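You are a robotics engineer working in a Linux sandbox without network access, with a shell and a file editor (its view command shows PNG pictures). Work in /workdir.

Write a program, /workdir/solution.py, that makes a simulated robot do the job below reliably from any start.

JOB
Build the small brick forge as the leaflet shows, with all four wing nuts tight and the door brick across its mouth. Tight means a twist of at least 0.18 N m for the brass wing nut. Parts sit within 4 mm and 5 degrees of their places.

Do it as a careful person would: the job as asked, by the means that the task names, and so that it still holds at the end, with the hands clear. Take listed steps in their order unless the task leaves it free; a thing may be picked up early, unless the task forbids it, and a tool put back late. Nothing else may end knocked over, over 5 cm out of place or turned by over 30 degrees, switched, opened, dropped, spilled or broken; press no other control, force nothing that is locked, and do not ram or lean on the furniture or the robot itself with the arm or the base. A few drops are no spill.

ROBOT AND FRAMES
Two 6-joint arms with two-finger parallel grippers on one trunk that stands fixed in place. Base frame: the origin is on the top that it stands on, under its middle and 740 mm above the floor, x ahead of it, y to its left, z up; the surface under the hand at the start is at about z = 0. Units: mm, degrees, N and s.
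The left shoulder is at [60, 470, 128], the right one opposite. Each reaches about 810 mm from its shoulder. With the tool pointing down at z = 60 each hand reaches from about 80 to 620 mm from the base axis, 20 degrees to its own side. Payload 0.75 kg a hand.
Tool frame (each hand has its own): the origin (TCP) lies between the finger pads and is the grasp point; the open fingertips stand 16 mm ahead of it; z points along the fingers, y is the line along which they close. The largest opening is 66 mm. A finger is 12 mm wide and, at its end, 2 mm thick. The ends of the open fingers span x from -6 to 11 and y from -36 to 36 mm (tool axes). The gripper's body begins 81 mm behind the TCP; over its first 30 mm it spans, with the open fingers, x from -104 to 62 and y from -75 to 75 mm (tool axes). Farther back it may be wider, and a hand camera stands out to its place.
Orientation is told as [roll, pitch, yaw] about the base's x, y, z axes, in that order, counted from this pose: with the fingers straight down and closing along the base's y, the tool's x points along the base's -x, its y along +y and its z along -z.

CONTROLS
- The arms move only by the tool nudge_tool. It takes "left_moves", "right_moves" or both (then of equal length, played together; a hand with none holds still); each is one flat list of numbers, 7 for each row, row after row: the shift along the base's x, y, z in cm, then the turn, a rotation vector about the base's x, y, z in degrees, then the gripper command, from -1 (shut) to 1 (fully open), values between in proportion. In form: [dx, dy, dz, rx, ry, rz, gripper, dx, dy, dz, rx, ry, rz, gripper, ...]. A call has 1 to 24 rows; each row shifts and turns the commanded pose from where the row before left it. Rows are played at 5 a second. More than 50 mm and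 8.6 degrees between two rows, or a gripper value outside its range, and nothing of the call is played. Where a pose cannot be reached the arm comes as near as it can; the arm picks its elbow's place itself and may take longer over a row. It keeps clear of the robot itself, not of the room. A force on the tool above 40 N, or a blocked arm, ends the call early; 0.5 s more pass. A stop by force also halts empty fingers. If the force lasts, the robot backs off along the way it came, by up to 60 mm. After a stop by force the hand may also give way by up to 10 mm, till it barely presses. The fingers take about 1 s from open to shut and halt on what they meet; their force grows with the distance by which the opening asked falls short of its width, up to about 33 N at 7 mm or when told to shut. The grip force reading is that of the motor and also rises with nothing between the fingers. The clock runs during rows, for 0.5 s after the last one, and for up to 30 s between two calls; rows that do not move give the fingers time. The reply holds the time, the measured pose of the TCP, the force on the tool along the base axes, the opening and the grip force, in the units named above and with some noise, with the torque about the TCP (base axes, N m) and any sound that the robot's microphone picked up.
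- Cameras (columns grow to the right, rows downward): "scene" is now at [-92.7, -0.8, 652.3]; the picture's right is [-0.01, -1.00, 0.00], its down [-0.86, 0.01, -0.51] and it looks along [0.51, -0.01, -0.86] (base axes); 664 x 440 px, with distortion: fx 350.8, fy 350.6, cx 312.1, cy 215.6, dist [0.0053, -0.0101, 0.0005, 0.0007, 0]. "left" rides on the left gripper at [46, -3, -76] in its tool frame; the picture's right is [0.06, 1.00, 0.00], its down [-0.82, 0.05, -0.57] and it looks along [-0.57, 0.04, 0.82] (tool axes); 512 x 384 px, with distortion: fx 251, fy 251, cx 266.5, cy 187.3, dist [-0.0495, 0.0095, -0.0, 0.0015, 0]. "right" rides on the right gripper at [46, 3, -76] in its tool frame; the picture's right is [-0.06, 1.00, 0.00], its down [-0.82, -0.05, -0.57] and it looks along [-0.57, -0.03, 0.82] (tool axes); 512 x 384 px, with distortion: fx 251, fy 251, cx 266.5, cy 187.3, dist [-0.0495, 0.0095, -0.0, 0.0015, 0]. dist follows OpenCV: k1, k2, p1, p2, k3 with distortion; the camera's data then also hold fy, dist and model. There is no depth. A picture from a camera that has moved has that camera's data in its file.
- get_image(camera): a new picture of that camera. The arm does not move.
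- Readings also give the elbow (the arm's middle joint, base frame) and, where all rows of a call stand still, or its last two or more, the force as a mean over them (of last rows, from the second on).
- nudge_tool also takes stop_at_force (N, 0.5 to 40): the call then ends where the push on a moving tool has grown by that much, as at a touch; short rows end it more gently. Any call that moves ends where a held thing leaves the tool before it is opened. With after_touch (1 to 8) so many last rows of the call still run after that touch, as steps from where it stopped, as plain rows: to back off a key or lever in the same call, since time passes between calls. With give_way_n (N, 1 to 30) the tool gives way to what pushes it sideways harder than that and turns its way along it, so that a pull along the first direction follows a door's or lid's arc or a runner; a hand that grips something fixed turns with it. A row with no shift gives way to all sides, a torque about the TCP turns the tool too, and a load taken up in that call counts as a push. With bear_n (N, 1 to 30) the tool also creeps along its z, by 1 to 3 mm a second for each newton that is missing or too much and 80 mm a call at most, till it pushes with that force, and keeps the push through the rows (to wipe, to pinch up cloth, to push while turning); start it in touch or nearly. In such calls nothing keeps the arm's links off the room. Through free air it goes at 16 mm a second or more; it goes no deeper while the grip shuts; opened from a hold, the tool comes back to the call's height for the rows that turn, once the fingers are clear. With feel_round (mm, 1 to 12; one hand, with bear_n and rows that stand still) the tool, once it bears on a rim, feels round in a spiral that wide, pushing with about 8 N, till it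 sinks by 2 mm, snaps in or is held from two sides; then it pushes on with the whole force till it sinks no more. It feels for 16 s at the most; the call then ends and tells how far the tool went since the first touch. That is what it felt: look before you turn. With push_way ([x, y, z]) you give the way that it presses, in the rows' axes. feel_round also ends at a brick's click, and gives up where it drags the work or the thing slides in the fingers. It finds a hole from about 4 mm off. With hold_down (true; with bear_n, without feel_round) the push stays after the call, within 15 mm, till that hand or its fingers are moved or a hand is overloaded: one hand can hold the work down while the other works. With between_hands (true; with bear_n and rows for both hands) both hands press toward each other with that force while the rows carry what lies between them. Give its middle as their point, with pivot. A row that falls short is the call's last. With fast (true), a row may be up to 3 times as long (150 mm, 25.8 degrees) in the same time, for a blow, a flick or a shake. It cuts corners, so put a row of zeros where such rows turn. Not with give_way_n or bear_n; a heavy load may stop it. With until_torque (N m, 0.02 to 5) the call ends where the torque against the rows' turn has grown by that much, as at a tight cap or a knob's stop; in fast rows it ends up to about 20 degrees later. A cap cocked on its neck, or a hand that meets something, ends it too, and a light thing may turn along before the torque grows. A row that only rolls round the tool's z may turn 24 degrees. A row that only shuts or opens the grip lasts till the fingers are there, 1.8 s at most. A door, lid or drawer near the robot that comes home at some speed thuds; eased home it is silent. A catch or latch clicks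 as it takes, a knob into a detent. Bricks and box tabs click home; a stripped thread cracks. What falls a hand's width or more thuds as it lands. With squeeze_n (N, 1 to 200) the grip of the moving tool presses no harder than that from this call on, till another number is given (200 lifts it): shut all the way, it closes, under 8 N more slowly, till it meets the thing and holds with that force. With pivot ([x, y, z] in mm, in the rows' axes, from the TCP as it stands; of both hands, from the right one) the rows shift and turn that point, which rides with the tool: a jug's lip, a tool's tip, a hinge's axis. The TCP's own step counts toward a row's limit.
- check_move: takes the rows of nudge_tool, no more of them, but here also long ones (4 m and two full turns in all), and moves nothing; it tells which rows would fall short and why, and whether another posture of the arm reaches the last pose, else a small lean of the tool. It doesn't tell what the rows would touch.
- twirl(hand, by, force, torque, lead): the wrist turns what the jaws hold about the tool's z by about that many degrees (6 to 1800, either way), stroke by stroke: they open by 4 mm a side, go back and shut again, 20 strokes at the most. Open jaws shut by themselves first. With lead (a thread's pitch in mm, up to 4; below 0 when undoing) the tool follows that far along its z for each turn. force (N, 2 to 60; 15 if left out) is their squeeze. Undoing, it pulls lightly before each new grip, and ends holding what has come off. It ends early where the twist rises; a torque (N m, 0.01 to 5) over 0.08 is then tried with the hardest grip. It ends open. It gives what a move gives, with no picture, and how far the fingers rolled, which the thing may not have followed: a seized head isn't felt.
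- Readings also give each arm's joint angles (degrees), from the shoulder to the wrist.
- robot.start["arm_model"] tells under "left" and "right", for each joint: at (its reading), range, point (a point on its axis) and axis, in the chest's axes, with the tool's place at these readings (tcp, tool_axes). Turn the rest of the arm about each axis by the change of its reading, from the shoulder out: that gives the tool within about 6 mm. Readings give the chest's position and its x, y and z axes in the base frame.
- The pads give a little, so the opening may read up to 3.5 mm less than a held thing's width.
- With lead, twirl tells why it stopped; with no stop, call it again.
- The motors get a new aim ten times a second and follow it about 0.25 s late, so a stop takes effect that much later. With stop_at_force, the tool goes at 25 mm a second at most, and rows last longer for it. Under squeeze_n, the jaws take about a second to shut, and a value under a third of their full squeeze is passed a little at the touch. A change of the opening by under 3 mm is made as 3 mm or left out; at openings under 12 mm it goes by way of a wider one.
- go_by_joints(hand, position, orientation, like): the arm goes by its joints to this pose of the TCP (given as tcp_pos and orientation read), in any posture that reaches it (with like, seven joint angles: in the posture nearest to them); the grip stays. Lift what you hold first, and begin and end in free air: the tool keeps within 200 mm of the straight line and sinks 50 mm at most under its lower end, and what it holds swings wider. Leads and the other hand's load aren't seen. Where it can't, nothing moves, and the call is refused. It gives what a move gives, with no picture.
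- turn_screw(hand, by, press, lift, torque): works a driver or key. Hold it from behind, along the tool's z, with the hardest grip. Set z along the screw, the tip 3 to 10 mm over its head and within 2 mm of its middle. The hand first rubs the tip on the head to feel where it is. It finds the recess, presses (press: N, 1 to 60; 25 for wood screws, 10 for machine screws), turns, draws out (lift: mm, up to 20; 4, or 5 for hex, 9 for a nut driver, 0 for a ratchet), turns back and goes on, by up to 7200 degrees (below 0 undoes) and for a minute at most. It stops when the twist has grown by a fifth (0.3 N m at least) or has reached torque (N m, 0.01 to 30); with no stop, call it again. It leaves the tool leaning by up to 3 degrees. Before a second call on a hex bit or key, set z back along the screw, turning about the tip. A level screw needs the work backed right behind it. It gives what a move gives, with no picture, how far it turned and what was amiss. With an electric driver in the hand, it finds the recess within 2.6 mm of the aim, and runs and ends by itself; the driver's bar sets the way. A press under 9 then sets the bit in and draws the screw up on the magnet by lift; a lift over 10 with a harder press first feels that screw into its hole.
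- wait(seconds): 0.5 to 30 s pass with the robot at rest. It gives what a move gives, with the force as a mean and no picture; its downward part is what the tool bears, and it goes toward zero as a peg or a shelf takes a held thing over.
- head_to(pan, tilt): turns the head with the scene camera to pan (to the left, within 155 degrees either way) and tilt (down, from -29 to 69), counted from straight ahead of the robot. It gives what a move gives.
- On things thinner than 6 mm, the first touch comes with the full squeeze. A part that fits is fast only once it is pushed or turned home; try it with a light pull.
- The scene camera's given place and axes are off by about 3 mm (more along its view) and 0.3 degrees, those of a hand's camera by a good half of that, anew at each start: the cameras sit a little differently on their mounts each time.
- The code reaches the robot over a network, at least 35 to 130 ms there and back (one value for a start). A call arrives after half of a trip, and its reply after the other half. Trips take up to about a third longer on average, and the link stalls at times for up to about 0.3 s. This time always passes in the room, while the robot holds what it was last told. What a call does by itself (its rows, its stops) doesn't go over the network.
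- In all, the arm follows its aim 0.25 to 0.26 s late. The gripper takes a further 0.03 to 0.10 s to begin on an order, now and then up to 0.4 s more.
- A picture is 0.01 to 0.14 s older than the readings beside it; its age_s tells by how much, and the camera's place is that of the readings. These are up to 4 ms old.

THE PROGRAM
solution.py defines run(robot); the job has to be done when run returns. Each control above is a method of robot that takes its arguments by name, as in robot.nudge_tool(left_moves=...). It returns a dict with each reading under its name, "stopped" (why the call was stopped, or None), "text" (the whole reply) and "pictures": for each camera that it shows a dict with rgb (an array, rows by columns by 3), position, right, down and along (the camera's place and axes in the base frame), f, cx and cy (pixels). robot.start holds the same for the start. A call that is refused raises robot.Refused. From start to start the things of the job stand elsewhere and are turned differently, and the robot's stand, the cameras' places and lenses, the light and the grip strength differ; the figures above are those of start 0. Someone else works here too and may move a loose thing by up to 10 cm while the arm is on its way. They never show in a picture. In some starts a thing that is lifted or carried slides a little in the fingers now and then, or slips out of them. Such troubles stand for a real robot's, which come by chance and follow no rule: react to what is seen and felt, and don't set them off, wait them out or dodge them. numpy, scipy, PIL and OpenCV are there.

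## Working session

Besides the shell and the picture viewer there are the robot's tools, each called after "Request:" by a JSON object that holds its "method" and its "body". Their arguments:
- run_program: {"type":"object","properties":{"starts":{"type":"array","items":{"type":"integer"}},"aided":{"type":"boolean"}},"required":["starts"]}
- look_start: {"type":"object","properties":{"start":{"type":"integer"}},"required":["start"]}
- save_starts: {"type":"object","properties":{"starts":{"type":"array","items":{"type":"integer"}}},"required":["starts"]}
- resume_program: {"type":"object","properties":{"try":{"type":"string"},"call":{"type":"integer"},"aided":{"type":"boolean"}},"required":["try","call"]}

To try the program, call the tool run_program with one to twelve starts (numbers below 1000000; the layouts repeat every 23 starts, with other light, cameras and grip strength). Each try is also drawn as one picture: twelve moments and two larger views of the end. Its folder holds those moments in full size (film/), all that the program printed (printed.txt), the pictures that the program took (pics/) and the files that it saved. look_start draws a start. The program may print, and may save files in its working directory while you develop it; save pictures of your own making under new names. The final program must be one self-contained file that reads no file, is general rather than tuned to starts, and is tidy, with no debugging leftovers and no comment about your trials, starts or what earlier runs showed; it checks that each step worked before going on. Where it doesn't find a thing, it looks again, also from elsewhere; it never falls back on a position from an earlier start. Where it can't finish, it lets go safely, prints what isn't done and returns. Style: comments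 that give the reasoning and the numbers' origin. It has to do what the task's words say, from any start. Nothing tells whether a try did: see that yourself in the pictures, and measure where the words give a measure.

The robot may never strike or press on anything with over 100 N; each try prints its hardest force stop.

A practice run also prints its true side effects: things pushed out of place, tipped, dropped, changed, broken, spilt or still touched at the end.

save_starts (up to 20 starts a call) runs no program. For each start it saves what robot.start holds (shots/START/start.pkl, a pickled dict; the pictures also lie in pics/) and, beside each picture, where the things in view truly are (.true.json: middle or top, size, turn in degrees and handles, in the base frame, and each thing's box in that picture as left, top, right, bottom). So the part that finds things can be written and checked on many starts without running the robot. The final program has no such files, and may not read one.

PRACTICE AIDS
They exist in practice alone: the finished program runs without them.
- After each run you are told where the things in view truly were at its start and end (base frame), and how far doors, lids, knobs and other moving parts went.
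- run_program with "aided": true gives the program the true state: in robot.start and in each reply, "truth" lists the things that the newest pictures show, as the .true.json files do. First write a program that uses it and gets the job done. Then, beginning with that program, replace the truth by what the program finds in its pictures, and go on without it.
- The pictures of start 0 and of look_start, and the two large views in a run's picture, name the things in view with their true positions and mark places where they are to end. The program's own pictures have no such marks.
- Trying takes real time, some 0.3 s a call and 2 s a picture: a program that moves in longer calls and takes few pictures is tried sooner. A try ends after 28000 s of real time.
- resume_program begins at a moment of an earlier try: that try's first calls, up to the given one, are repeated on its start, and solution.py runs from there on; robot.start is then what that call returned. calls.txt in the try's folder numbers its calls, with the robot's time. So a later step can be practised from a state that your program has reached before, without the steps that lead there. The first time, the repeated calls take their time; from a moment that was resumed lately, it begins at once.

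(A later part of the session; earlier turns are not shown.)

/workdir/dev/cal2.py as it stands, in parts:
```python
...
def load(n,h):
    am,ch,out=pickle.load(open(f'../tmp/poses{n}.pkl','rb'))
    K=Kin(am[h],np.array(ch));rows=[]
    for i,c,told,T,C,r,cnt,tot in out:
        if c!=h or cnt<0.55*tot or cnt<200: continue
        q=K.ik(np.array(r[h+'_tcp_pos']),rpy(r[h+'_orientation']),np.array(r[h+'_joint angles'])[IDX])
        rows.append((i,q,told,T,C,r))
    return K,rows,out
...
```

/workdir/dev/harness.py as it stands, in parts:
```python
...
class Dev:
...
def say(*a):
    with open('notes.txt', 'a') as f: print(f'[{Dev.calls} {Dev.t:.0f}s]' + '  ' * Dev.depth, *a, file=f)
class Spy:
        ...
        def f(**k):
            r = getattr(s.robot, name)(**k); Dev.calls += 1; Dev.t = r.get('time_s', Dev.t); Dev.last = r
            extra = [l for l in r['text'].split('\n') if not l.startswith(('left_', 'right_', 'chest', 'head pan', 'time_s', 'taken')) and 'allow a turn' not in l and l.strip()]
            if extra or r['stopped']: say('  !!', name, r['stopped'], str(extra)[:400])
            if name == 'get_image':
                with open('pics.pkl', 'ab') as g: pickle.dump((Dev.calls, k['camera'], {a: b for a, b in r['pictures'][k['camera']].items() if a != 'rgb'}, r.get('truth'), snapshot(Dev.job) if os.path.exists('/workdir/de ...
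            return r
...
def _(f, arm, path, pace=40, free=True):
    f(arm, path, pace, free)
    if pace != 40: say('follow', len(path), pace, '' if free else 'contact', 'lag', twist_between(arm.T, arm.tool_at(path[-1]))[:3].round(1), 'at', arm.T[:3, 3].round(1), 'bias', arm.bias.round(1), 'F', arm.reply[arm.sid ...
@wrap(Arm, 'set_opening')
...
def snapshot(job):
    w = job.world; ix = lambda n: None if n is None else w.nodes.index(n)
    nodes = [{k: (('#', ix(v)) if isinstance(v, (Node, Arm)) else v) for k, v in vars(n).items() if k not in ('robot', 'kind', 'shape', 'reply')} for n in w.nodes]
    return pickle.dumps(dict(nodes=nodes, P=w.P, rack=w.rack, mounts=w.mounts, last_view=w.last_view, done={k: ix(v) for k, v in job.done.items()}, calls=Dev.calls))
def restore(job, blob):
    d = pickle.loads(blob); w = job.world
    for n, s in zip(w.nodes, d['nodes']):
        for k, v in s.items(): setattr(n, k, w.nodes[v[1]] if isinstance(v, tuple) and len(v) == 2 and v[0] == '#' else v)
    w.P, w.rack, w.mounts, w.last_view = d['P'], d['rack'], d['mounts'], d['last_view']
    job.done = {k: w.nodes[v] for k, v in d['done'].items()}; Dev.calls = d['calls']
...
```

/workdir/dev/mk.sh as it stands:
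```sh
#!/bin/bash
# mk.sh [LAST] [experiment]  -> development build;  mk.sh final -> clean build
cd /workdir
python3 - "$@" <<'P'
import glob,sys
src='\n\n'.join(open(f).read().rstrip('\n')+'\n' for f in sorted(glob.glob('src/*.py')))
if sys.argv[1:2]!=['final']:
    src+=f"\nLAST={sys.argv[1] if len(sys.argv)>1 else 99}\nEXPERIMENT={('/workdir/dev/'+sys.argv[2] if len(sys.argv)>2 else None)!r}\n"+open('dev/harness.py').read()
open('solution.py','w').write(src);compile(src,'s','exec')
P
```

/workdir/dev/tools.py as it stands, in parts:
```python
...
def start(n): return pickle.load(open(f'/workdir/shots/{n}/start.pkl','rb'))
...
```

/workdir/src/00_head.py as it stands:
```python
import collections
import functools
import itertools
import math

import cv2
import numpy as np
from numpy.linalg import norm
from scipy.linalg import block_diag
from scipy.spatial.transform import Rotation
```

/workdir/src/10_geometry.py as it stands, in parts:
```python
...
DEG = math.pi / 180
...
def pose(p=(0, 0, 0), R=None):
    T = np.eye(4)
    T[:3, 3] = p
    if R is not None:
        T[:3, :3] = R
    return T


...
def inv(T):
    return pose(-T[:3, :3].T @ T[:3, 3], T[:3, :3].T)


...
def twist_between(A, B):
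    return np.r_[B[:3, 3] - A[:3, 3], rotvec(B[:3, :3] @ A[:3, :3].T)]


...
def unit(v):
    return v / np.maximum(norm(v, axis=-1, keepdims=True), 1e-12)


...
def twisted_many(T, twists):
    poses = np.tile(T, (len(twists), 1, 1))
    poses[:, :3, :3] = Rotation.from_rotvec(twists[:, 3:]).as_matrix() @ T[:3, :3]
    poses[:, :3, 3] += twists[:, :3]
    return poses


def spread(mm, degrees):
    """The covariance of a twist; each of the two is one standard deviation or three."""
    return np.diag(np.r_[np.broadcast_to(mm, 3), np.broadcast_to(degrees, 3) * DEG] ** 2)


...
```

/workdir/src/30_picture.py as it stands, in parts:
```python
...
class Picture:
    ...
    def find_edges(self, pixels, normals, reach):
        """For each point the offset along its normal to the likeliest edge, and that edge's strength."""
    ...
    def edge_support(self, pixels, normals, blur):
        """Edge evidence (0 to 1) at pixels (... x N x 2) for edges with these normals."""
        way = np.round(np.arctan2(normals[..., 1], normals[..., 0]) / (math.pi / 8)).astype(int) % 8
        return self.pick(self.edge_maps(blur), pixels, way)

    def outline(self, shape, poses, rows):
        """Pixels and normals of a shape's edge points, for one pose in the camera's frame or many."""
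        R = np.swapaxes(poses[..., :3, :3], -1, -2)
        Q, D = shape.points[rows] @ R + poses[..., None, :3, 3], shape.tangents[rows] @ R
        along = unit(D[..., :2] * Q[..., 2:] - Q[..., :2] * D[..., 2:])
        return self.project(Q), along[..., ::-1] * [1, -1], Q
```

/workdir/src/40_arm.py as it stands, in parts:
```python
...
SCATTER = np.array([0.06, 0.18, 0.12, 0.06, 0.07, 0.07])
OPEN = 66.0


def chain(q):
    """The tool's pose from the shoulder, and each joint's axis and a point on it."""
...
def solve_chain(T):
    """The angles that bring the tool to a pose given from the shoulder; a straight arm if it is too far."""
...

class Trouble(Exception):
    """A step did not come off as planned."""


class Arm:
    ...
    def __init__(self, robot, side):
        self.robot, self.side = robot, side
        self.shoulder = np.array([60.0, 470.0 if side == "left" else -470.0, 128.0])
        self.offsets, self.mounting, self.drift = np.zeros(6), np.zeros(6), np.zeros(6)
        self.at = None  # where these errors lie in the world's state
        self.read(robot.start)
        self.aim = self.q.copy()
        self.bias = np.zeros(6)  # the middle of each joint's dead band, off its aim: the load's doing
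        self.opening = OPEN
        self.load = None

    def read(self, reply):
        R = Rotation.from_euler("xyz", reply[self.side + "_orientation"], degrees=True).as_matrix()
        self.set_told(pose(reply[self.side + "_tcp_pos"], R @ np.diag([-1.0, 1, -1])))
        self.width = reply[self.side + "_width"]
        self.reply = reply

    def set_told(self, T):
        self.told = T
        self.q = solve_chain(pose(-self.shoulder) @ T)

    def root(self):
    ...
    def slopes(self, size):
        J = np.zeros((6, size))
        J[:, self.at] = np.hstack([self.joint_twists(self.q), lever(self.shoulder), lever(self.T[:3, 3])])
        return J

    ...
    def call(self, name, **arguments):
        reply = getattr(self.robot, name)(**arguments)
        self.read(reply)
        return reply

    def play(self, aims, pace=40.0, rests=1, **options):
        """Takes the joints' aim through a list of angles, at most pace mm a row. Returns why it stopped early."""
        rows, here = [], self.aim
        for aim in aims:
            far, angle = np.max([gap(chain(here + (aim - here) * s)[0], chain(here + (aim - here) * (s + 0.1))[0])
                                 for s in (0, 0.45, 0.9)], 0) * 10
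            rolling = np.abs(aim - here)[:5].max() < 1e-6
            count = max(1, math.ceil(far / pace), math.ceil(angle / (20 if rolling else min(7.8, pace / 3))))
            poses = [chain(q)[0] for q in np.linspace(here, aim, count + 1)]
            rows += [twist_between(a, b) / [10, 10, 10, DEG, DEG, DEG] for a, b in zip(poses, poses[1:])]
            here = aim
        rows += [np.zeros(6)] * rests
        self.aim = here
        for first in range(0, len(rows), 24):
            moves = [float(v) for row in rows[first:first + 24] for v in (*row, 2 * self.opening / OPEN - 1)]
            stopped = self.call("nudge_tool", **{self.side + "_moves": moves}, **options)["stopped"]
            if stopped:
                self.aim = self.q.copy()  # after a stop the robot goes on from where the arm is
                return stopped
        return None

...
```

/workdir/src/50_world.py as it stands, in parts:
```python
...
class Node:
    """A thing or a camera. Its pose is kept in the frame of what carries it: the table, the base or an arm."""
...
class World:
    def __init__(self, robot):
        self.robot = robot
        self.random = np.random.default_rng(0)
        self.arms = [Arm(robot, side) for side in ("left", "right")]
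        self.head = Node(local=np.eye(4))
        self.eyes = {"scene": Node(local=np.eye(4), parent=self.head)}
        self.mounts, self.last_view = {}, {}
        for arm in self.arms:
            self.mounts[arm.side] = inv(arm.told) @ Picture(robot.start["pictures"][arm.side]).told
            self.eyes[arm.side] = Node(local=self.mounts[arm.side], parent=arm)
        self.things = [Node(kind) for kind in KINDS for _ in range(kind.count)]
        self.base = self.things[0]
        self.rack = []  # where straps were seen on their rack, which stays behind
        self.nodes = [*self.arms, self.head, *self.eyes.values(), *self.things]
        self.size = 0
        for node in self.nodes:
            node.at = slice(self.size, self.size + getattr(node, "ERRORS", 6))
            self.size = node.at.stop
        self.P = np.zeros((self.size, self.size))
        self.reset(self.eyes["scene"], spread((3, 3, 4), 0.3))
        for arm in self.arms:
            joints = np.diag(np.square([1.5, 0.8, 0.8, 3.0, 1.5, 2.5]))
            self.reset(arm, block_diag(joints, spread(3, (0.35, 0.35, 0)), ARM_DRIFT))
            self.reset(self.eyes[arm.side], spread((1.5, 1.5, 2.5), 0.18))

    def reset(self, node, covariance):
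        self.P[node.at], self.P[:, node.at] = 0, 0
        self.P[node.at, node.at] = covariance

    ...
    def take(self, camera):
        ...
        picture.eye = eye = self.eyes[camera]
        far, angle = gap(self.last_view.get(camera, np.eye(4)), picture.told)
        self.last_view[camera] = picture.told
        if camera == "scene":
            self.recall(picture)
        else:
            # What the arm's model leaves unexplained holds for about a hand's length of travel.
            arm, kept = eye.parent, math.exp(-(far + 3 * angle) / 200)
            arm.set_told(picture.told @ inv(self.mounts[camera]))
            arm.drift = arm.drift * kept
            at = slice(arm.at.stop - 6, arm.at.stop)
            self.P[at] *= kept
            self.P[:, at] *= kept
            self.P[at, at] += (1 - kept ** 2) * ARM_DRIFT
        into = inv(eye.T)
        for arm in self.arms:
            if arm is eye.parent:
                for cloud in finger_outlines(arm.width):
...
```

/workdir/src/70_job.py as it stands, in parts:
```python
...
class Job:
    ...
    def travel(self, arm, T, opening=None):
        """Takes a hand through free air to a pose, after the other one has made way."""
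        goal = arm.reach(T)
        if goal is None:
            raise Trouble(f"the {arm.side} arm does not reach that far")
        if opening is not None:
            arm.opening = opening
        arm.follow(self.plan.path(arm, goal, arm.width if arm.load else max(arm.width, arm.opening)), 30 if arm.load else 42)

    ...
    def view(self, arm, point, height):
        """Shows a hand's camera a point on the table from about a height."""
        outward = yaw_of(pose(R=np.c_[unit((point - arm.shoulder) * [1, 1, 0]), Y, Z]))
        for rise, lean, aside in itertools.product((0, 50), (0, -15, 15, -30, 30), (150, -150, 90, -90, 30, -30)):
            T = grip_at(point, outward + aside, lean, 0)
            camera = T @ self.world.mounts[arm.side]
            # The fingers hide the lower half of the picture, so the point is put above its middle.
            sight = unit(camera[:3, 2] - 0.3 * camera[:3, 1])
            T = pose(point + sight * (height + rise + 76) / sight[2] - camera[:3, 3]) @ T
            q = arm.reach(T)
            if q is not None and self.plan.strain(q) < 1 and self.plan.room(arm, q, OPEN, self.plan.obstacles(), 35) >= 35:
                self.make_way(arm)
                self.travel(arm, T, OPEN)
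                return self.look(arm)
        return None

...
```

View /workdir/tmp/a.png

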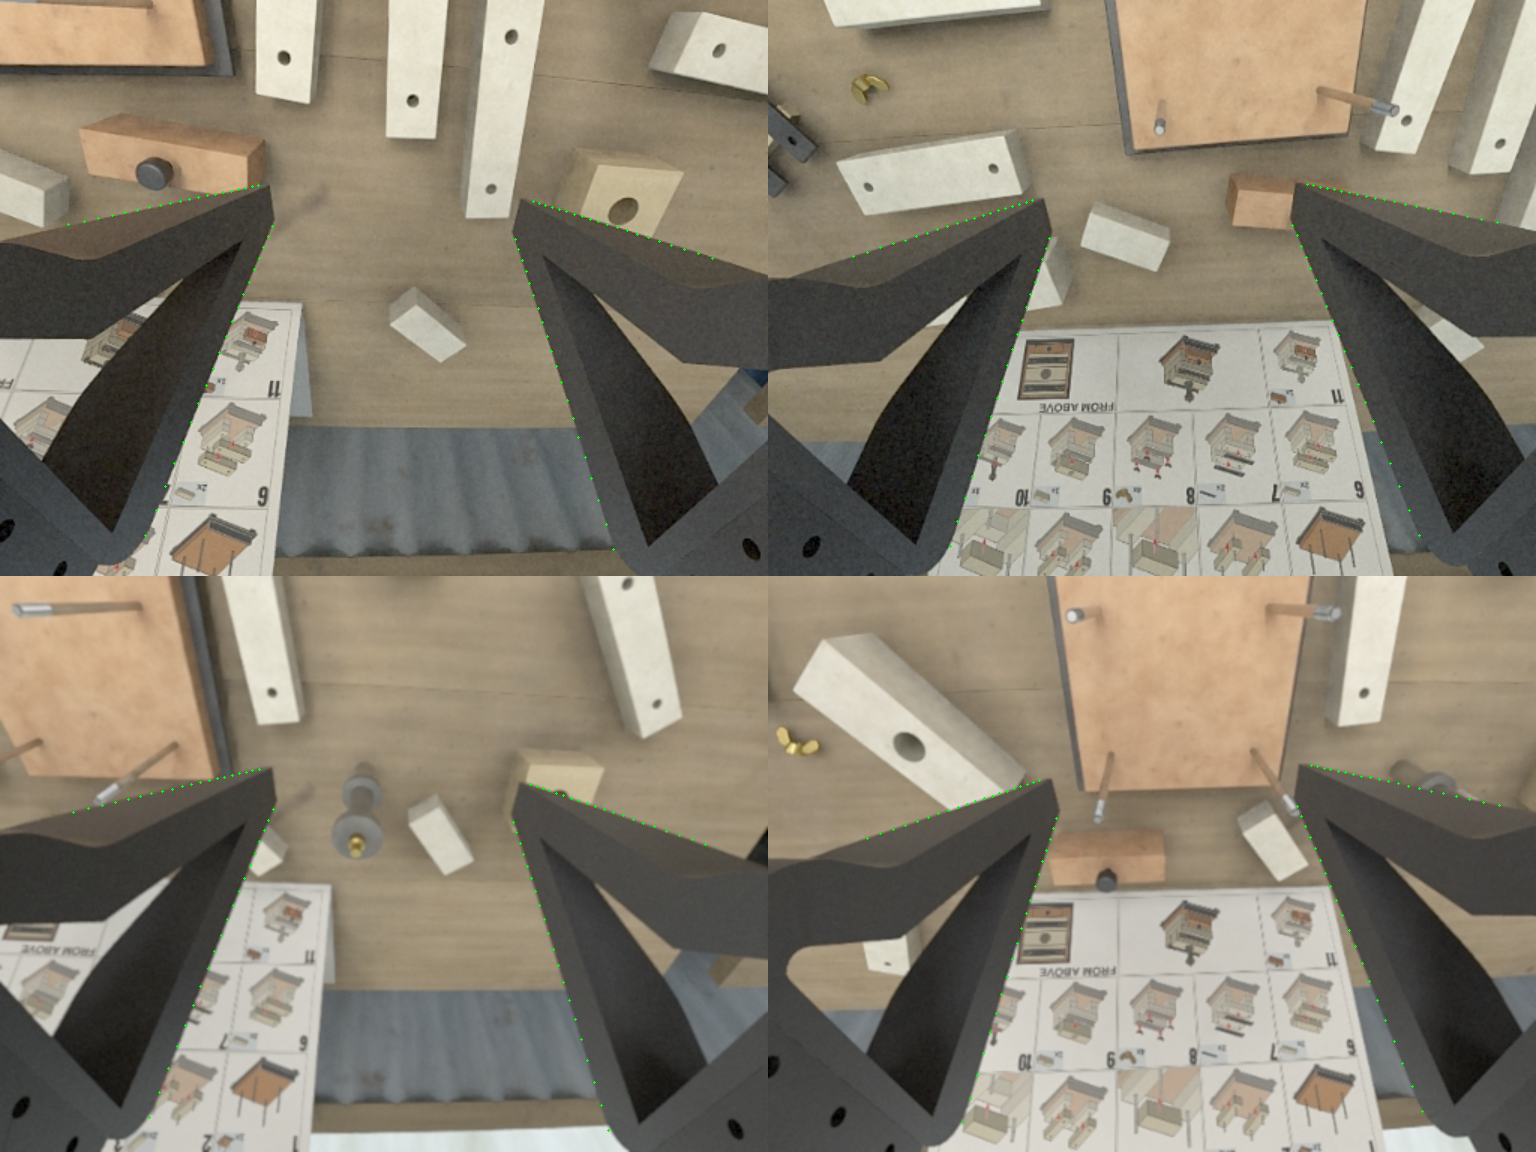

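```bash
cd /workdir; python3 - <<'E'
p='src/40_arm.py';s=open(p).read()
s=s.replace('''class Trouble(Exception):''','''def find_mount(picture, mount, width, random):
    """Where a hand's camera truly sits, from the outline of its own fingers, and how much of that outline fits."""
    sides = [(np.array(edge) + Y * width / 2) * [1, s, 1] for edge in FINGER_EDGES for s in (1, -1)]
    edges = types.SimpleNamespace(points=np.vstack([a + np.linspace(0.05, 0.85, 20)[:, None] * (b - a) for a, b in sides]),
                                  tangents=np.repeat([unit(b - a) for a, b in sides], 20, axis=0))
    for mm, blur in ((2.2, 6), (0.8, 3), (0.4, 1.5)):
        mounts = twisted_many(mount, random.normal(size=(2000, 6)) * [mm, mm, mm, 0, 0, 0])
        pixels, normals, _ = picture.outline(edges, np.linalg.inv(mounts), slice(None))
        mount = mounts[picture.edge_support(pixels, normals, blur).mean(1).argmax()]
    for reach in (3, 2, 1.5):
        pixels, normals, Q = picture.outline(edges, inv(mount), slice(None))
        offsets, strengths = picture.find_edges(pixels, normals, reach)
        weights = np.clip((strengths - 0.15) / 0.4, 0, 1) / (1 + (offsets / (0.25 * reach)) ** 2) ** 2
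        A = -np.einsum("ni,nij->nj", normals, picture.slopes(Q)) @ mount[:3, :3].T
        mount = pose(np.linalg.solve(A.T @ (A * weights[:, None]) + np.eye(3), A.T @ (weights * offsets))) @ mount
    return mount, (weights > 0.3).reshape(4, -1).mean(1).min()


class Trouble(Exception):''')
s=s.replace('''OPEN = 66.0
''','''OPEN = 66.0
# The two edges of a finger that outline it for the hand's camera, from its pad, in the tool's axes.
FINGER_EDGES = (((-0.06, -0.75, 16.27), (-28.12, 6.71, -65.53)), ((7.1, 2.65, 20.24), (17.44, 24.49, -31.09)))
''')
s=s.replace('''        self.set_told(pose(reply[self.side + "_tcp_pos"], R @ np.diag([-1.0, 1, -1])))
        self.width = reply[self.side + "_width"]
        self.reply = reply

    def set_told(self, T):
        self.told = T
        self.q = solve_chain(pose(-self.shoulder) @ T)
''','''        self.told = pose(reply[self.side + "_tcp_pos"], R @ UNTURNED)
        self.q = solve_chain(pose(-self.shoulder) @ self.told)
        self.width = reply[self.side + "_width"]
        self.reply = reply
''')
s=s.replace("OPEN = 66.0\n","OPEN = 66.0\nUNTURNED = np.diag([-1.0, 1, -1])  # the tool's axes at orientation [0, 0, 0]\n")
s=s.replace('''        self.load = None
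''','''        self.load = None
        self.adrift = True  # the robot's commanded pose is known only roughly
''')
s=s.replace('''    def play(self''','''    def anchor(self):
        """Rows only shift the commanded pose, so where that has become unsure it is given once outright."""
        if self.adrift:
            self.aim = self.q + self.bias
            T = pose(self.shoulder) @ chain(self.aim)[0]
            self.call("go_by_joints", hand=self.side, position=T[:3, 3].tolist(), like=self.reply[self.side + "_joint angles"],
                      orientation=Rotation.from_matrix(T[:3, :3] @ UNTURNED).as_euler("xyz", degrees=True).tolist())
            self.adrift = False

    def play(self''')
s=s.replace('''            stopped = self.call("nudge_tool", **{self.side + "_moves": moves}, **options)["stopped"]
            if stopped:
                self.aim = self.q.copy()  # after a stop the robot goes on from where the arm is
                return stopped''','''            reply = self.call("nudge_tool", **{self.side + "_moves": moves}, **options)
            if reply["stopped"] or "out of reach" in reply["text"]:
                self.aim, self.adrift = self.q + self.bias, True  # the robot goes on from about where the arm is
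                return reply["stopped"] or "out of reach"''')
open(p,'w').write(s)
p='src/00_head.py';s=open(p).read();s=s.replace('import math\n','import math\nimport types\n');open(p,'w').write(s)
p='src/50_world.py';s=open(p).read()
s=s.replace('''        self.mounts, self.last_view = {}, {}
        for arm in self.arms:
            self.mounts[arm.side] = inv(arm.told) @ Picture(robot.start["pictures"][arm.side]).told
            self.eyes[arm.side] = Node(local=self.mounts[arm.side], parent=arm)
''','''        self.eyes.update({arm.side: Node(parent=arm) for arm in self.arms})
        self.last_view = {}
''')
s=s.replace('''            self.reset(self.eyes[arm.side], spread((1.5, 1.5, 2.5), 0.18))
''','''            picture = Picture(robot.start["pictures"][arm.side])
            told = inv(arm.told) @ picture.told
            mount, fit = find_mount(picture, told, arm.width, self.random)
            self.eyes[arm.side].local = mount if fit > 0.5 else told
            self.reset(self.eyes[arm.side], spread(0.4 if fit > 0.5 else 2, 0.18))
''')
s=s.replace('''            arm.set_told(picture.told @ inv(self.mounts[camera]))
''','')
open(p,'w').write(s)
p='src/70_job.py';s=open(p).read()
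s=s.replace("self.world.mounts[arm.side]","self.world.eyes[arm.side].local")
s=s.replace('''        if opening is not None:
            arm.opening = opening
''','''        arm.anchor()
        if opening is not None:
            arm.opening = opening
''')
open(p,'w').write(s)
p='dev/harness.py';s=open(p).read()
s=s.replace(" mounts=w.mounts,","").replace("w.P, w.rack, w.mounts, w.last_view = d['P'], d['rack'], d['mounts'], d['last_view']","w.P, w.rack, w.last_view = d['P'], d['rack'], d['last_view']")
s=s.replace("    f(arm, path, pace, free)\n","""    q0 = arm.q.copy(); f(arm, path, pace, free)
    with open('moves.pkl', 'ab') as g: pickle.dump(dict(call=Dev.calls, side=arm.side, q0=q0, path=path, aim=arm.aim, q=arm.q, free=free, pace=pace, load=arm.load and arm.load.kind.name, com=arm.load and arm.load.local[:3, 3], adrift=arm.adrift, F=arm.reply[arm.side + '_contact_force']), g)
""")
open(p,'w').write(s)
E
cat > dev/e1.py <<'E'
def experiment(job):
    w=job.world;arm=w.arms[1];arm.adrift=True;arm.bias[:]=0
    say('before',arm.q,arm.aim);arm.anchor();say('after',arm.q,arm.aim,arm.reply['text'][:600])
    for q3 in (40,30,25,22,20,18,16,14,12):
        q=np.array([30,20,q3,0,110,0.]);t=twist_between(chain(arm.aim)[0],chain(q)[0])/[10,10,10,DEG,DEG,DEG]
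        r=job.robot.check_move(right_moves=[*map(float,t),1]);say(q3,r['text'][:300])
E
dev/mk.sh 4; cd dev; python3 - <<'E'
from base import *
rng=np.random.default_rng(0)
class R:
    def __init__(s,st): s.start=st
for n in range(26):
    st=start(n);w=World(R(st));print([(w.eyes[s].local[:3,3].round(1).tolist(),w.P[w.eyes[s].at,w.eyes[s].at][0,0].round(2)) for s in('left','right')]) if n in(0,1,6) or max(w.P[w.eyes[s].at,w.eyes[s].at][0,0] for s in('left','right'))>1 else 0
E
```

```text
[([46.0, -2.8, -75.9], np.float64(4.0)), ([45.3, 2.4, -77.7], np.float64(0.16))]
[([46.9, -3.4, -75.9], np.float64(4.0)), ([46.9, 1.0, -78.1], np.float64(0.16))]
[([46.4, -3.4, -75.7], np.float64(4.0)), ([46.7, 3.4, -79.7], np.float64(0.16))]
[([46.1, -2.1, -77.1], np.float64(0.16)), ([45.8, 1.6, -75.8], np.float64(4.0))]
[([46.2, -2.0, -73.8], np.float64(0.16)), ([44.8, 2.6, -73.0], np.float64(0.16))]
[([46.2, -1.8, -76.7], np.float64(0.16)), ([45.4, 2.9, -75.6], np.float64(4.0))]
[([46.7, -3.5, -75.8], np.float64(4.0)), ([45.6, 2.1, -75.6], np.float64(4.0))]
[([45.0, -1.3, -77.4], np.float64(0.16)), ([45.0, 3.5, -75.4], np.float64(4.0))]
[([46.4, -3.4, -76.0], np.float64(4.0)), ([45.2, 3.3, -75.9], np.float64(4.0))]
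[([46.0, -2.2, -75.9], np.float64(4.0)), ([48.1, 3.2, -74.2], np.float64(0.16))]
[([47.3, -3.7, -78.2], np.float64(0.16)), ([46.4, 3.7, -75.7], np.float64(4.0))]
[([48.5, -3.3, -76.6], np.float64(0.16)), ([45.2, 3.2, -75.4], np.float64(4.0))]
[([46.1, -2.7, -76.0], np.float64(4.0)), ([45.4, 3.9, -73.3], np.float64(0.16))]
[([46.5, -3.0, -75.8], np.float64(4.0)), ([45.8, 4.8, -77.4], np.float64(0.16))]
[([46.3, -3.3, -76.0], np.float64(4.0)), ([45.5, 5.1, -73.5], np.float64(0.16))]
[([46.3, -3.2, -75.9], np.float64(4.0)), ([47.3, 2.1, -77.3], np.float64(0.16))]
[([48.4, -1.0, -78.9], np.float64(0.16)), ([47.7, 3.4, -75.5], np.float64(4.0))]
[([46.4, -3.4, -76.0], np.float64(4.0)), ([45.2, 2.3, -75.8], np.float64(4.0))]
```

Request:
{"method": "run_program", "body": {"starts": [1,7]}}

```text
start 1: the program ran to its end; ended at 232 s after 136 calls; force stops 0; side effects: bf back is still touched; picture: runs/009_start1/film.png
truly, at the start (base frame, mm): forge base middle [313.0, -90.0, 74.0], turned -90.0 degrees; wall brick middle [292.0, 51.0, 16.0], turned -84.0 degrees; wall brick middle [173.0, 172.0, 16.0], turned -100.0 degrees; wall brick middle [128.0, -27.0, 16.0], turned -153.0 degrees; wall brick middle [293.0, 355.0, 16.0], turned 126.0 degrees; short brick middle [492.0, 8.0, 16.0], turned 36.0 degrees; roof brick middle [62.0, -184.0, 16.0], turned -156.0 degrees; clamp strap middle [265.0, -434.0, 15.0], turned -8.0 degrees; short brick middle [485.0, 214.0, 16.0], turned -145.0 degrees; roof brick middle [585.0, -432.0, 16.0], turned -19.0 degrees; clamp strap middle [257.0, -490.0, 15.0], turned -8.0 degrees; burner brick middle [368.0, -300.0, 28.0], turned -141.0 degrees; gas burner middle [421.0, 131.0, 74.0], turned -130.0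 degrees; door brick middle [497.0, -162.0, 37.0], turned 90.0 degrees; brass wing nut middle [397.0, -540.0, 5.0], turned 104.0 degrees; brass wing nut middle [407.0, -640.0, 5.0], turned -79.0 degrees
truly, at the end (base frame, mm): forge base middle [314.0, -90.0, 74.0], turned -90.0 degrees; wall brick middle [335.0, -31.0, 54.0], turned 90.0 degrees; wall brick middle [173.0, 172.0, 16.0], turned -100.0 degrees; wall brick middle [335.0, -149.0, 54.0], turned 90.0 degrees; wall brick middle [293.0, 355.0, 16.0], turned 126.0 degrees; short brick middle [171.0, 68.0, 46.0], turned 13.0 degrees; roof brick middle [62.0, -184.0, 16.0], turned -156.0 degrees; short brick middle [485.0, 214.0, 16.0], turned -145.0 degrees; roof brick middle [585.0, -432.0, 16.0], turned -19.0 degrees; burner brick middle [368.0, -300.0, 28.0], turned -141.0 degrees; gas burner middle [421.0, 131.0, 74.0], turned -130.0 degrees; door brick middle [497.0, -162.0, 37.0], turned 90.0 degrees; brass wing nut middle [407.0, -640.0, 5.0], turned -79.0 degrees; brass wing nut middle [375.0, -431.0, 5.0], turned -120.0 degrees; burner stand middle [425.0, 315.0, 23.0], turned -90.0 degrees
ution.py", line 1694, in <lambda>
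    f = getattr(cls, name); setattr(cls, name, lambda self, *a, **k: h(f, self, *a, **k))
                                                                     ~^^^^^^^^^^^^^^^^^^
  File "solution.py", line 1729, in _
    return f(job, number)
  File "solution.py", line 1684, in g
    try: return f(self, *a, **k)
                ~^^^^^^^^^^^^^^^
  File "solution.py", line 1631, in step
    self.recover(trouble)
    ~~~~~~~~~~~~^^^^^^^^^
  File "solution.py", line 1684, in g
    try: return f(self, *a, **k)
                ~^^^^^^^^^^^^^^^
  File "solution.py", line 1637, in recover
    raise RuntimeError(trouble)
RuntimeError: no clear path for the right arm

calls 136 time 231.5 cpu 23 done 2 troubles 3

start 7: the program ran to its end; ended at 178 s after 112 calls; force stops 0; side effects: bf back is still touched; picture: runs/009_start7/film.png
truly, at the start (base frame, mm): forge base middle [313.0, 26.0, 74.0], turned -89.0 degrees; wall brick middle [142.0, 12.0, 16.0], turned -14.0 degrees; wall brick middle [230.0, 191.0, 16.0], turned -67.0 degrees; wall brick middle [192.0, 329.0, 16.0], turned -92.0 degrees; wall brick middle [333.0, 492.0, 16.0], turned -172.0 degrees; short brick middle [362.0, 203.0, 16.0], turned 124.0 degrees; roof brick middle [200.0, -189.0, 16.0], turned 95.0 degrees; clamp strap middle [351.0, -349.0, 15.0], turned -7.0 degrees; short brick middle [614.0, 332.0, 16.0], turned -113.0 degrees; roof brick middle [377.0, -223.0, 16.0], turned -42.0 degrees; clamp strap middle [344.0, -404.0, 15.0], turned -7.0 degrees; burner brick middle [532.0, -426.0, 28.0], turned 176.0 degrees; gas burner middle [468.0, 154.0, 74.0], turned -21.0 degrees; door brick middle [484.0, 250.0, 37.0], turned 172.0 degrees; brass wing nut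 middle [184.0, -388.0, 5.0], turned 139.0 degrees; brass wing nut middle [392.0, -458.0, 5.0], turned 173.0 degrees
truly, at the end (base frame, mm): forge base middle [313.0, 26.0, 74.0], turned -89.0 degrees; wall brick middle [335.0, -33.0, 54.0], turned 91.0 degrees; wall brick middle [332.0, 86.0, 54.0], turned -89.0 degrees; wall brick middle [192.0, 329.0, 16.0], turned -92.0 degrees; wall brick middle [333.0, 492.0, 16.0], turned -172.0 degrees; short brick middle [363.0, 202.0, 46.0], turned 124.0 degrees; roof brick middle [200.0, -189.0, 16.0], turned 95.0 degrees; clamp strap middle [351.0, -349.0, 15.0], turned -7.0 degrees; roof brick middle [377.0, -223.0, 16.0], turned -42.0 degrees; clamp strap middle [344.0, -404.0, 15.0], turned -7.0 degrees; burner brick middle [532.0, -426.0, 28.0], turned 176.0 degrees; gas burner middle [468.0, 154.0, 74.0], turned -21.0 degrees; door brick middle [484.0, 250.0, 37.0], turned 172.0 degrees; brass wing nut middle [184.0, -388.0, 5.0], turned 139.0 degrees; brass wing nut middle [392.0, -458.0, 5.0], turned 173.0 degrees; brass wing nut middle [84.0, -325.0, 5.0], turned 125.0 degrees
lution.py", line 1694, in <lambda>
    f = getattr(cls, name); setattr(cls, name, lambda self, *a, **k: h(f, self, *a, **k))
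                                                                     ~^^^^^^^^^^^^^^^^^^
  File "solution.py", line 1729, in _
    return f(job, number)
  File "solution.py", line 1684, in g
    try: return f(self, *a, **k)
                ~^^^^^^^^^^^^^^^
  File "solution.py", line 1631, in step
    self.recover(trouble)
    ~~~~~~~~~~~~^^^^^^^^^
  File "solution.py", line 1684, in g
    try: return f(self, *a, **k)
                ~^^^^^^^^^^^^^^^
  File "solution.py", line 1637, in recover
    raise RuntimeError(trouble)
RuntimeError: no clear path for the left arm

calls 112 time 177.6 cpu 20 done 2 troubles 1
```

```bash
cd /workdir; grep -v "follow 1 42\|view " runs/009_start1/notes.txt | cut -c1-230 | sed -n '12,135p'
```

```text
[21 33s]     look right corr [ 1.  -0.7 -4.6] 0.2 base:0.83 door b:1.00 burner:1.00(0.5,0.0) wall b:0.60 strap:0.80(0.6,0.1) cpu 0.1
[23 35s]     look right corr [-1.  -0.1  1.1] 0.3 base:0.96 wall b:0.95 burner:0.97 burner:0.65 wall b:0.88 short :0.97 door b:1.00 short :0.96 wall b:0.42 cpu 0.1
[24 37s] CHECKPOINT step 0 call 24
[24 37s] step 0
[24 37s]   carry wall brick@[293.7  49.8  16. ]/-174 Goal(<[337.2 -32.3  53.9] y0 t0> True)
[24 37s]     route [4.0681516155477695,Stop(left <[309.3  51.5  23.8] y6 t168> o56 d0),Goal(<[337.2 -32.3  53.9] y0 t0> True),Stop(left <[321.5 -32.3  61.7] y-180 t168> o45 d15)] cpu 0.5
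[24 37s]     pick wall brick@[293.7  49.8  16. ]/-174 Stop(left <[309.3  51.5  23.8] y6 t168> o56 d0)
[27 48s]       follow 4 42  lag [-2.3 -0.8 12.1] at [311.5  52.3  61.8] bias [ 0.4 -1.  -0.6 -0.   0.4 -0.3] F [1.5, -0.2, 3.0] w 55.9
[28 48s]       look left corr [-0.8 -1.4 -0.9] 0.1 base:0.35 wall b:0.81 wall b:1.00(0.5,0.2) cpu 0.2
[29 50s]       follow 1 14  lag [-2.6 -1.6  1.7] at [311.4  53.4  52.1] bias [ 0.2 -1.5  0.  -0.4 -0.3 -0.1] F [7.5, -11.0, -1.9] w 55.9
[31 51s]       settle [-2.6 -1.6  1.7 -0.7 -0.1 -0.3] -> [-0.79 -0.73  0.88 -0.17 -0.46 -0.06] 2 calls
[32 53s]       follow 3 10 contact lag [ 0.6 -1.1 -0.3] at [308.2  52.8  26.1] bias [-0.1 -1.5  0.  -0.2 -0.1 -0.2] F [0.5, 0.0, 2.8] w 55.9
[33 54s]       settle [ 0.6 -1.1 -2.3 -0.2 -0.1 -0.2] -> [ 0.85 -1.04  0.73  0.09  0.05 -0.27] 1 calls
[34 55s]       opening (0,) 35.1 32.9
[35 57s]       follow 3 14  lag [-0.1 -0.5  1.8] at [308.   53.1  50. ] bias [-0.1 -1.6 -0.3 -0.3 -0.   0.1] F [1.3, -1.8, -6.4] w 35.1
[36 57s]       look left corr [-0.1  0.5  0.6] 0.1 base:0.71 wall b:0.98 wall b*:0.96(1.1,0.3) cpu 0.3
[36 57s]     place Goal(<[337.2 -32.3  53.9] y0 t0> True) Stop(left <[321.5 -32.3  61.7] y-180 t168> o45 d15)
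[38 67s]       follow 9 30  lag [1.2 0.4 1. ] at [321.  -32.7 187.1] bias [-0.1 -0.9 -1.9  0.2  0.9 -0.2] F [-4.4, 8.4, -4.2] w 35.1
[39 67s]       look left corr [-0.5 -1.   0.4] 0.1 base:0.79 burner:0.84 burner:0.88 short :0.86 wall b*:0.86(0.8,0.2) cpu 0.2
[39 67s]       thread_in left . 110.09743618179381
[40 69s]         follow 2 10  lag [-1.4  1.6  2.6] at [324.1 -33.6 171. ] bias [-0.2 -3.   1.6  0.2 -1.1 -0.1] F [8.6, -20.9, 3.1] w 35.1
[41 69s]         look left corr [-0.  -0.1 -0.5] 0.1 base:0.84 burner:0.65 burner:0.80 short :0.83 wall b*:0.90 cpu 0.1
[49 77s]         settle [-1.1  1.4  3.2 -0.4 -0.3 -0.5] -> [-0.76  2.16 -2.4   0.96  0.31  0.15] 8 calls
[50 78s]         follow 1 6 contact lag [ 0.8  0.1 -7.9] at [323.1 -34.6 170.4] bias [-0.2 -2.1 -0.6  0.1  0.1 -0.1] F [-4.0, 7.2, -2.5] w 35.1
[51 78s]         look left corr [ 0.  -0.1 -0.1] 0.0 base:0.86 burner:0.67 burner:0.81 short :0.78 wall b*:0.86 cpu 0.1
[52 80s]         follow 1 6 contact lag [ 0.9 -1.  -5.7] at [322.1 -33.4 181. ] bias [-0.2 -2.1 -0.6  0.1  0.1 -0.1] F [5.1, -9.9, -0.4] w 35.1
[53 81s]         follow 1 10  lag [ 2.  -0.3 -9. ] at [320.8 -31.7 182.7] bias [-0.1 -1.1 -0.7  0.2  0.  -0.2] F [-7.4, 15.5, -6.2] w 35.1
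[54 81s]         look left corr [ 0.1 -0.1  0. ] 0.0 base:0.91 burner:0.77 burner:0.88 short :0.80 wall b*:0.85 cpu 0.1
[62 90s]         settle [ 1.8  0.2 -9.1  0.9  0.3  0.2] -> [ 0.8   0.38  0.42 -0.1   0.02  0.08] 8 calls
[63 91s]         follow 1 6 contact lag [-0.7 -0.3  2.8] at [323.1 -32.6 159.9] bias [-0.1 -1.2 -0.8  0.4  0.1 -0. ] F [-6.7, 15.6, -6.5] w 35.1
[64 96s]       follow 7 9 contact lag [-0.5  0.4  1.3] at [323.5 -32.6  75.3] bias [-0.1 -1.2 -0.8  0.4  0.1 -0. ] F [0.8, -1.9, 2.7] w 35.1
[65 97s]       follow 1 9 contact lag [-0.4  0.   0.1] at [323.8 -32.5  73.5] bias [-0.1 -1.2 -0.8  0.4  0.1 -0. ] F [-3.0, 6.5, 0.3] w 35.1
[65 97s]       let_go left 45.0 <[337.2 -32.2  53.9] y0 t0>
[66 98s]         opening (np.float64(45.0),) 45.1 0.1
[67 100s]       follow 4 14  lag [-1.1  0.8  3.6] at [324.3 -33.3 114.8] bias [-0.1 -1.2 -0.6  0.4  0.3 -0.1] F [-1.5, 3.8, -3.9] w 45.1
[68 100s]     look left corr [ 0.  -0.1 -0.2] 0.0 base:0.78 short :0.93 burner:0.75 wall b:0.92(0.9,0.1) cpu 0.3
[69 102s] CHECKPOINT step 1 call 69
[69 102s] step 1
[69 102s]   carry wall brick@[129.9 -28.5  16. ]/117 Goal(<[ 337.6 -150.2   54. ] y0 t0> True)
[69 102s]     route [1.1,Stop(right <[124.  -17.1  23.9] y117 t172> o56 d0),Goal(<[ 337.6 -150.2   54. ] y0 t0> True),Stop(right <[ 350.5 -150.2   62. ] y0 t172> o45 d7)] cpu 0.5
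[69 102s]     pick wall brick@[129.9 -28.5  16. ]/117 Stop(right <[124.  -17.1  23.9] y117 t172> o56 d0)
[71 109s]       follow 4 42  lag [ 4.   1.3 -5.1] at [226.  538.7 275.1] bias [-0.1  0.1 -0.4  0.4 -0.1 -0.1] F [3.3, 1.0, 3.6] w 45.1
[72 114s]       follow 2 42  lag [-0.6 -2.4 11.8] at [124.6 -14.7  62.1] bias [ 0.  -1.4  0.3 -0.  -0.2  0.3] F [1.2, 0.8, 3.9] w 55.9
[73 114s]       look right corr [ 0.3  0.4 -0.3] 0.2 base:0.95 roof b:0.90 wall b:1.00 cpu 0.2
[74 116s]       follow 1 14  lag [-0.2  1.2 -0.3] at [124.2 -18.   54.2] bias [ 0.1 -1.2  0.   0.1 -0.2  0.2] F [1.8, 9.5, -1.8] w 55.9
[74 116s]       settle [-0.2  1.2 -0.3  0.1  0.1  0.1] -> [-0.15  1.24 -0.27  0.06  0.1   0.12] 0 calls
[75 118s]       follow 3 10 contact lag [-0.6  1.9  0.4] at [124.6 -18.6  25.5] bias [ 0.1 -1.2  0.   0.1 -0.2  0.2] F [0.0, 1.3, 3.6] w 55.9
[77 120s]       settle [-0.6  1.9 -1.6  0.1  0.2  0.3] -> [ 0.32  0.58 -0.42 -0.51  0.02  0.37] 2 calls
[78 121s]       opening (0,) 35.1 32.4
[79 123s]       follow 3 14  lag [ 0.3 -1.   0.4] at [124.  -16.5  54.1] bias [ 0.1 -1.5 -0.2 -0.2 -0.3  0.2] F [0.8, 0.3, -7.1] w 35.1
[80 123s]       look right corr [ 0.1 -0.2  0.1] 0.0 base:0.93 wall b*:0.99(0.6,0.4) cpu 0.3
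[80 123s]     place Goal(<[ 337.6 -150.2   54. ] y0 t0> True) Stop(right <[ 350.5 -150.2   62. ] y0 t172> o45 d7)
[82 134s]       follow 8 30  lag [-0.6  0.7 -2.3] at [ 350.2 -150.9  193.1] bias [ 0.1 -1.2 -0.2  0.2 -0.2 -0.1] F [1.0, 0.6, 0.6] w 35.1
[83 134s]       look right corr [-0.3 -0.5  0. ] 0.1 burner:0.99 wall b:0.96 base:0.89 roof b:0.89 wall b*:0.90 cpu 0.2
[83 134s]       thread_in right . 109.95612155691312
[84 136s]         follow 2 10  lag [1.  0.  1.4] at [ 348.6 -150.4  175.4] bias [ 0.1 -1.  -0.7  0.2  0.2 -0.5] F [-1.0, -0.1, 0.8] w 35.1
[85 136s]         look right corr [-0.1 -0.1 -0.3] 0.0 burner:1.00 wall b:0.89 base:0.88 roof b:0.90 wall b*:0.84 cpu 0.1
[89 140s]         settle [ 1.3  0.1  1.7 -0.1 -0.1  0.3] -> [ 0.16 -0.06  1.2  -0.06  0.35  0.01] 4 calls
[90 141s]         follow 1 6 contact lag [-0.5 -0.5  0.2] at [ 350.5 -149.1  165.7] bias [ 0.1 -1.2 -0.7 -0.  -0.1 -0. ] F [-4.0, -5.9, -3.2] w 35.1
[91 145s]       follow 8 9 contact lag [-1.8 -0.4 -0.5] at [ 351.9 -149.6   70.4] bias [ 0.1 -1.2 -0.7 -0.  -0.1 -0. ] F [2.4, 0.9, 2.0] w 35.1
[92 147s]       follow 1 9 contact lag [-0.4  0.  -1.6] at [ 352.  -150.    68.5] bias [ 0.1 -1.2 -0.7 -0.  -0.1 -0. ] F [-4.8, -6.5, 0.4] w 35.1
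[92 147s]       let_go right 45.0 <[ 337.7 -150.2   54. ] y0 t0>
[93 148s]         opening (np.float64(45.0),) 45.1 0.0
[94 150s]       follow 4 14  lag [-0.6 -1.  -3.4] at [ 353.3 -148.4  116.5] bias [ 0.1 -1.  -0.3 -0.1 -0.2  0.2] F [1.2, -0.1, -5.6] w 45.1
[95 150s]     look right corr [ 0.  -0.1  0.1] 0.1 base:0.94 roof b:0.80 wall b:0.94 burner:0.98 wall b:0.95(0.9,0.4) cpu 0.2
[96 151s] CHECKPOINT step 2 call 96
[96 151s] step 2
[96 151s]   carry short brick@[494.6   7.2  16. ]/36 Goal(<[395.5 -91.   54. ] y90 t0> True)
[96 151s]     route [6.981998328334596,Stop(right <[491.9   5.2  30.2] y-144 t155> o43 d0),Goal(<[159.1  56.4  16. ] y26 t0> False),Stop(right <[156.1  55.   30.3] y-154 t155> o45 d0)] cpu 1.3
[96 151s]     pick short brick@[494.6   7.2  16. ]/36 Stop(right <[491.9   5.2  30.2] y-144 t155> o43 d0)
[98 160s]       follow 6 42  lag [-0.4  4.5 -7.1] at [492.3   0.8  87.4] bias [ 0.1  0.4 -1.5 -0.2 -0.3  0.2] F [-9.5, -10.5, 0.5] w 42.2
[99 160s]       look right corr [ 0.5 -0.4  0.3] 0.1 short :0.72 short :1.00 cpu 0.1
[100 162s]       follow 3 14  lag [-0.6 -1.4  9.8] at [492.7   6.5  50.4] bias [-0.  -1.  -0.6 -0.1 -0.3 -0.1] F [1.3, 0.9, 3.9] w 42.2
[102 164s]       settle [-0.6 -1.4  9.8  0.3 -0.3  0.2] -> [-0.16 -1.46 -3.11 -0.17 -0.09  0.4 ] 2 calls
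[103 166s]       follow 3 10 contact lag [-2.5 -1.2 -5.2] at [494.6   6.2  37.4] bias [-0.  -1.5 -0.6 -0.1 -0.4 -0. ] F [0.6, 1.3, 3.6] w 42.2
[103 166s]       TROUBLE the fingers met something over the short brick
[103 166s]   recover the fingers met something over the short brick
[104 167s]     opening (45,) 45.1 0.1
[105 169s]     follow 5 14  lag [ 0.2 -2.1  0.2] at [495.2   7.6  86.1] bias [-0.  -1.9  0.1 -0.5 -0.6  0.3] F [2.2, 1.3, -4.8] w 45.1
[105 169s]   carry short brick@[494.8   7.   16. ]/36 Goal(<[395.5 -91.   54. ] y90 t0> True)
[105 169s]     route [6.776266629901117,Stop(right <[492.1   5.   30.2] y-144 t155> o43 d0),Goal(<[212.5  64.4  16. ] y-1 t0> False),Stop(right <[209.1  64.4  30.3] y179 t155> o45 d0)] cpu 1.3
[105 169s]     pick short brick@[494.8   7.   16. ]/36 Stop(right <[492.1   5.   30.2] y-144 t155> o43 d0)
[107 171s]       look right corr [ 0.1 -0.  -0. ] 0.0 short :0.79 short :0.00 cpu 0.1
[107 171s]       refind . short brick@[494.9   7.   16. ]/36
[107 171s]         found [('short brick@[486.  100.6  16. ]/39', 0.62)] cpu 0.4
[107 171s]       TROUBLE the short brick is not where it was
[107 171s]   recover the short brick is not where it was
[107 171s]   carry short brick@[486.  100.6  16. ]/39 Goal(<[395.5 -91.   54. ] y90 t0> True)
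[107 171s]     route [4.771878201023791,Stop(left <[488.6 102.7  25.2] y-141 t155> o56 d0),Goal(<[175.4  64.9  16. ] y13 t0> False),Stop(left <[178.7  65.7  25.3] y-167 t155> o45 d0)] cpu 1.8
[107 171s]     pick short brick@[486.  100.6  16. ]/39 Stop(left <[488.6 102.7  25.2] y-141 t155> o56 d0)
[110 184s]       look left corr [ 1.   0.4 -1.3] 0.1 burner:0.85(0.2,1.5) short :1.00(1.0,0.1) cpu 0.1
[111 185s]       follow 1 14  lag [-2.5 -3.1 -2.6] at [490.9 104.8  57.8] bias [-0.1 -0.7 -1.2 -0.2  0.4  0. ] F [-4.0, 2.0, -2.5] w 56.2
[112 186s]       settle [-2.5 -3.1 -2.6  0.  -0.4 -0.3] -> [-0.26  0.88 -0.46 -0.04 -0.03  0.3 ] 1 calls
[113 188s]       follow 3 10 contact lag [0.2 0.3 3. ] at [488.2 101.4  24.2] bias [ 0.  -0.7 -0.9 -0.2  0.3 -0.1] F [0.8, -1.3, 3.4] w 56.2
[113 188s]       settle [ 0.2  0.3  1.  -0.2 -0.  -0. ] -> [ 0.25  0.25  1.   -0.15 -0.02 -0.  ] 0 calls
[114 189s]       opening (0,) 35.1 33.5
[115 191s]       follow 3 14  lag [ 1.3 -0.6  9. ] at [486.7 102.5  43.7] bias [ 0.  -1.4 -1.3 -0.1  0.6 -0.2] F [6.7, -4.6, -4.3] w 35.1
[116 191s]       look left corr [-0.  -0.1  0.2] 0.0 burner:0.79 short *:1.00(1.1,0.5) cpu 0.2
[116 191s]     place Goal(<[175.4  64.9  16. ] y13 t0> False) Stop(left <[178.7  65.7  25.3] y-167 t155> o45 d0)
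[118 200s]       follow 6 30  lag [-1.6  5.1 -4.1] at [179.8  60.7  47.3] bias [ 0.  -1.4 -0.4  0.1  0.5 -0.1] F [0.7, 1.0, 3.0] w 35.1
[119 202s]       follow 2 9  lag [-0.1  0.3 -1.3] at [178.3  65.5  26.5] bias [ 0.  -1.3 -0.2 -0.1  0.3 -0.1] F [-0.1, -1.1, 3.2] w 35.1
[120 203s]       follow 1 9 contact lag [-0.3 -0.  -1.2] at [178.1  66.5  23.4] bias [ 0.  -1.3 -0.2 -0.1  0.3 -0.1] F [-3.4, 4.4, 3.9] w 35.1
[120 203s]       let_go left 45.0 <[175.4  64.9  16. ] y13 t0>
[121 206s]         opening (np.float64(45.0),) 45.1 0.0
[122 207s]       follow 4 14  lag [ 0.1 -1.4 -1.1] at [178.   67.9  69.5] bias [ 0.  -1.  -0.4 -0.2  0.1 -0.1] F [0.6, -2.3, -4.9] w 45.1
[123 207s]     look left corr [-0.4 -0.2  0.4] 0.1 wall b:0.80 base:0.41 short :1.00(0.8,0.1) cpu 0.1
[123 207s]   carry short brick@[174.7  65.1  16.3]/13 Goal(<[395.6 -91.   54. ] y90 t0> True)
[123 207s]     route [0.4,Stop(right <[173.6  64.9  26.2] y13 t172> o56 d0),Goal(<[395.6 -91.   54. ] y90 t0> True),Stop(right <[395.6 -92.2  63.9] y90 t172> o45 d0)] cpu 0.5
[123 207s]     pick short brick@[174.7  65.1  16.3]/13 Stop(right <[173.6  64.9  26.2] y13 t172> o56 d0)
[126 221s]       follow 6 42  lag [ 1.3  0.3 12.6] at [172.3  64.6  63.6] bias [ 0.3 -1.  -0.5  0.1  0.  -0. ] F [1.1, 2.2, 2.8] w 56.2
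[127 221s]       look right corr [-0.1  0.5  0. ] 0.0 base:0.83 wall b:0.56 short :1.00(0.7,0.1) cpu 0.1
[128 223s]       follow 1 14  lag [3.2 0.7 3.5] at [170.2  64.7  52.3] bias [ 0.1 -1.5 -0.4 -0.1 -0.4 -0. ] F [2.0, 17.4, -1.3] w 56.2
[130 225s]       settle [ 3.2  0.7  3.5  0.6 -0.2 -0.1] -> [-0.73  0.1  -1.   -0.07  0.75  0.07] 2 calls
[131 226s]       follow 3 10 contact lag [1.3 2.2 0.6] at [172.   63.1  27.1] bias [-0.  -1.2 -0.4  0.2  0.4 -0.2] F [0.7, 1.7, 3.6] w 56.2
[133 228s]       settle [ 1.4  2.3 -1.3  0.3 -0.4  0.2] -> [-0.59  0.52  1.12 -0.39  0.23 -0.34] 2 calls
[134 230s]       opening (0,) 35.1 33.2
[135 232s]       follow 3 14  lag [ 1.4 -0.2 -0.3] at [172.5  66.2  56.3] bias [-0.  -1.6 -0.3 -0.2 -0.4 -0. ] F [0.8, 1.7, -6.4] w 35.1
[136 232s]       look right corr [-0.1  0.1 -0.1] 0.0 base:0.71 wall b:0.51 short *:1.00(1.3,0.8) cpu 0.2
[136 232s]     place Goal(<[395.6 -91.1  54. ] y90 t0> True) Stop(right <[395.6 -92.2  63.9] y90 t172> o45 d0)
[136 232s]       TROUBLE no clear path for the right arm
[136 232s]   recover no clear path for the right arm
[136 232s] Traceback (most recent call last):
  File "solution.py", line 1627, in step
    elif self.carry(thing, goal):
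```

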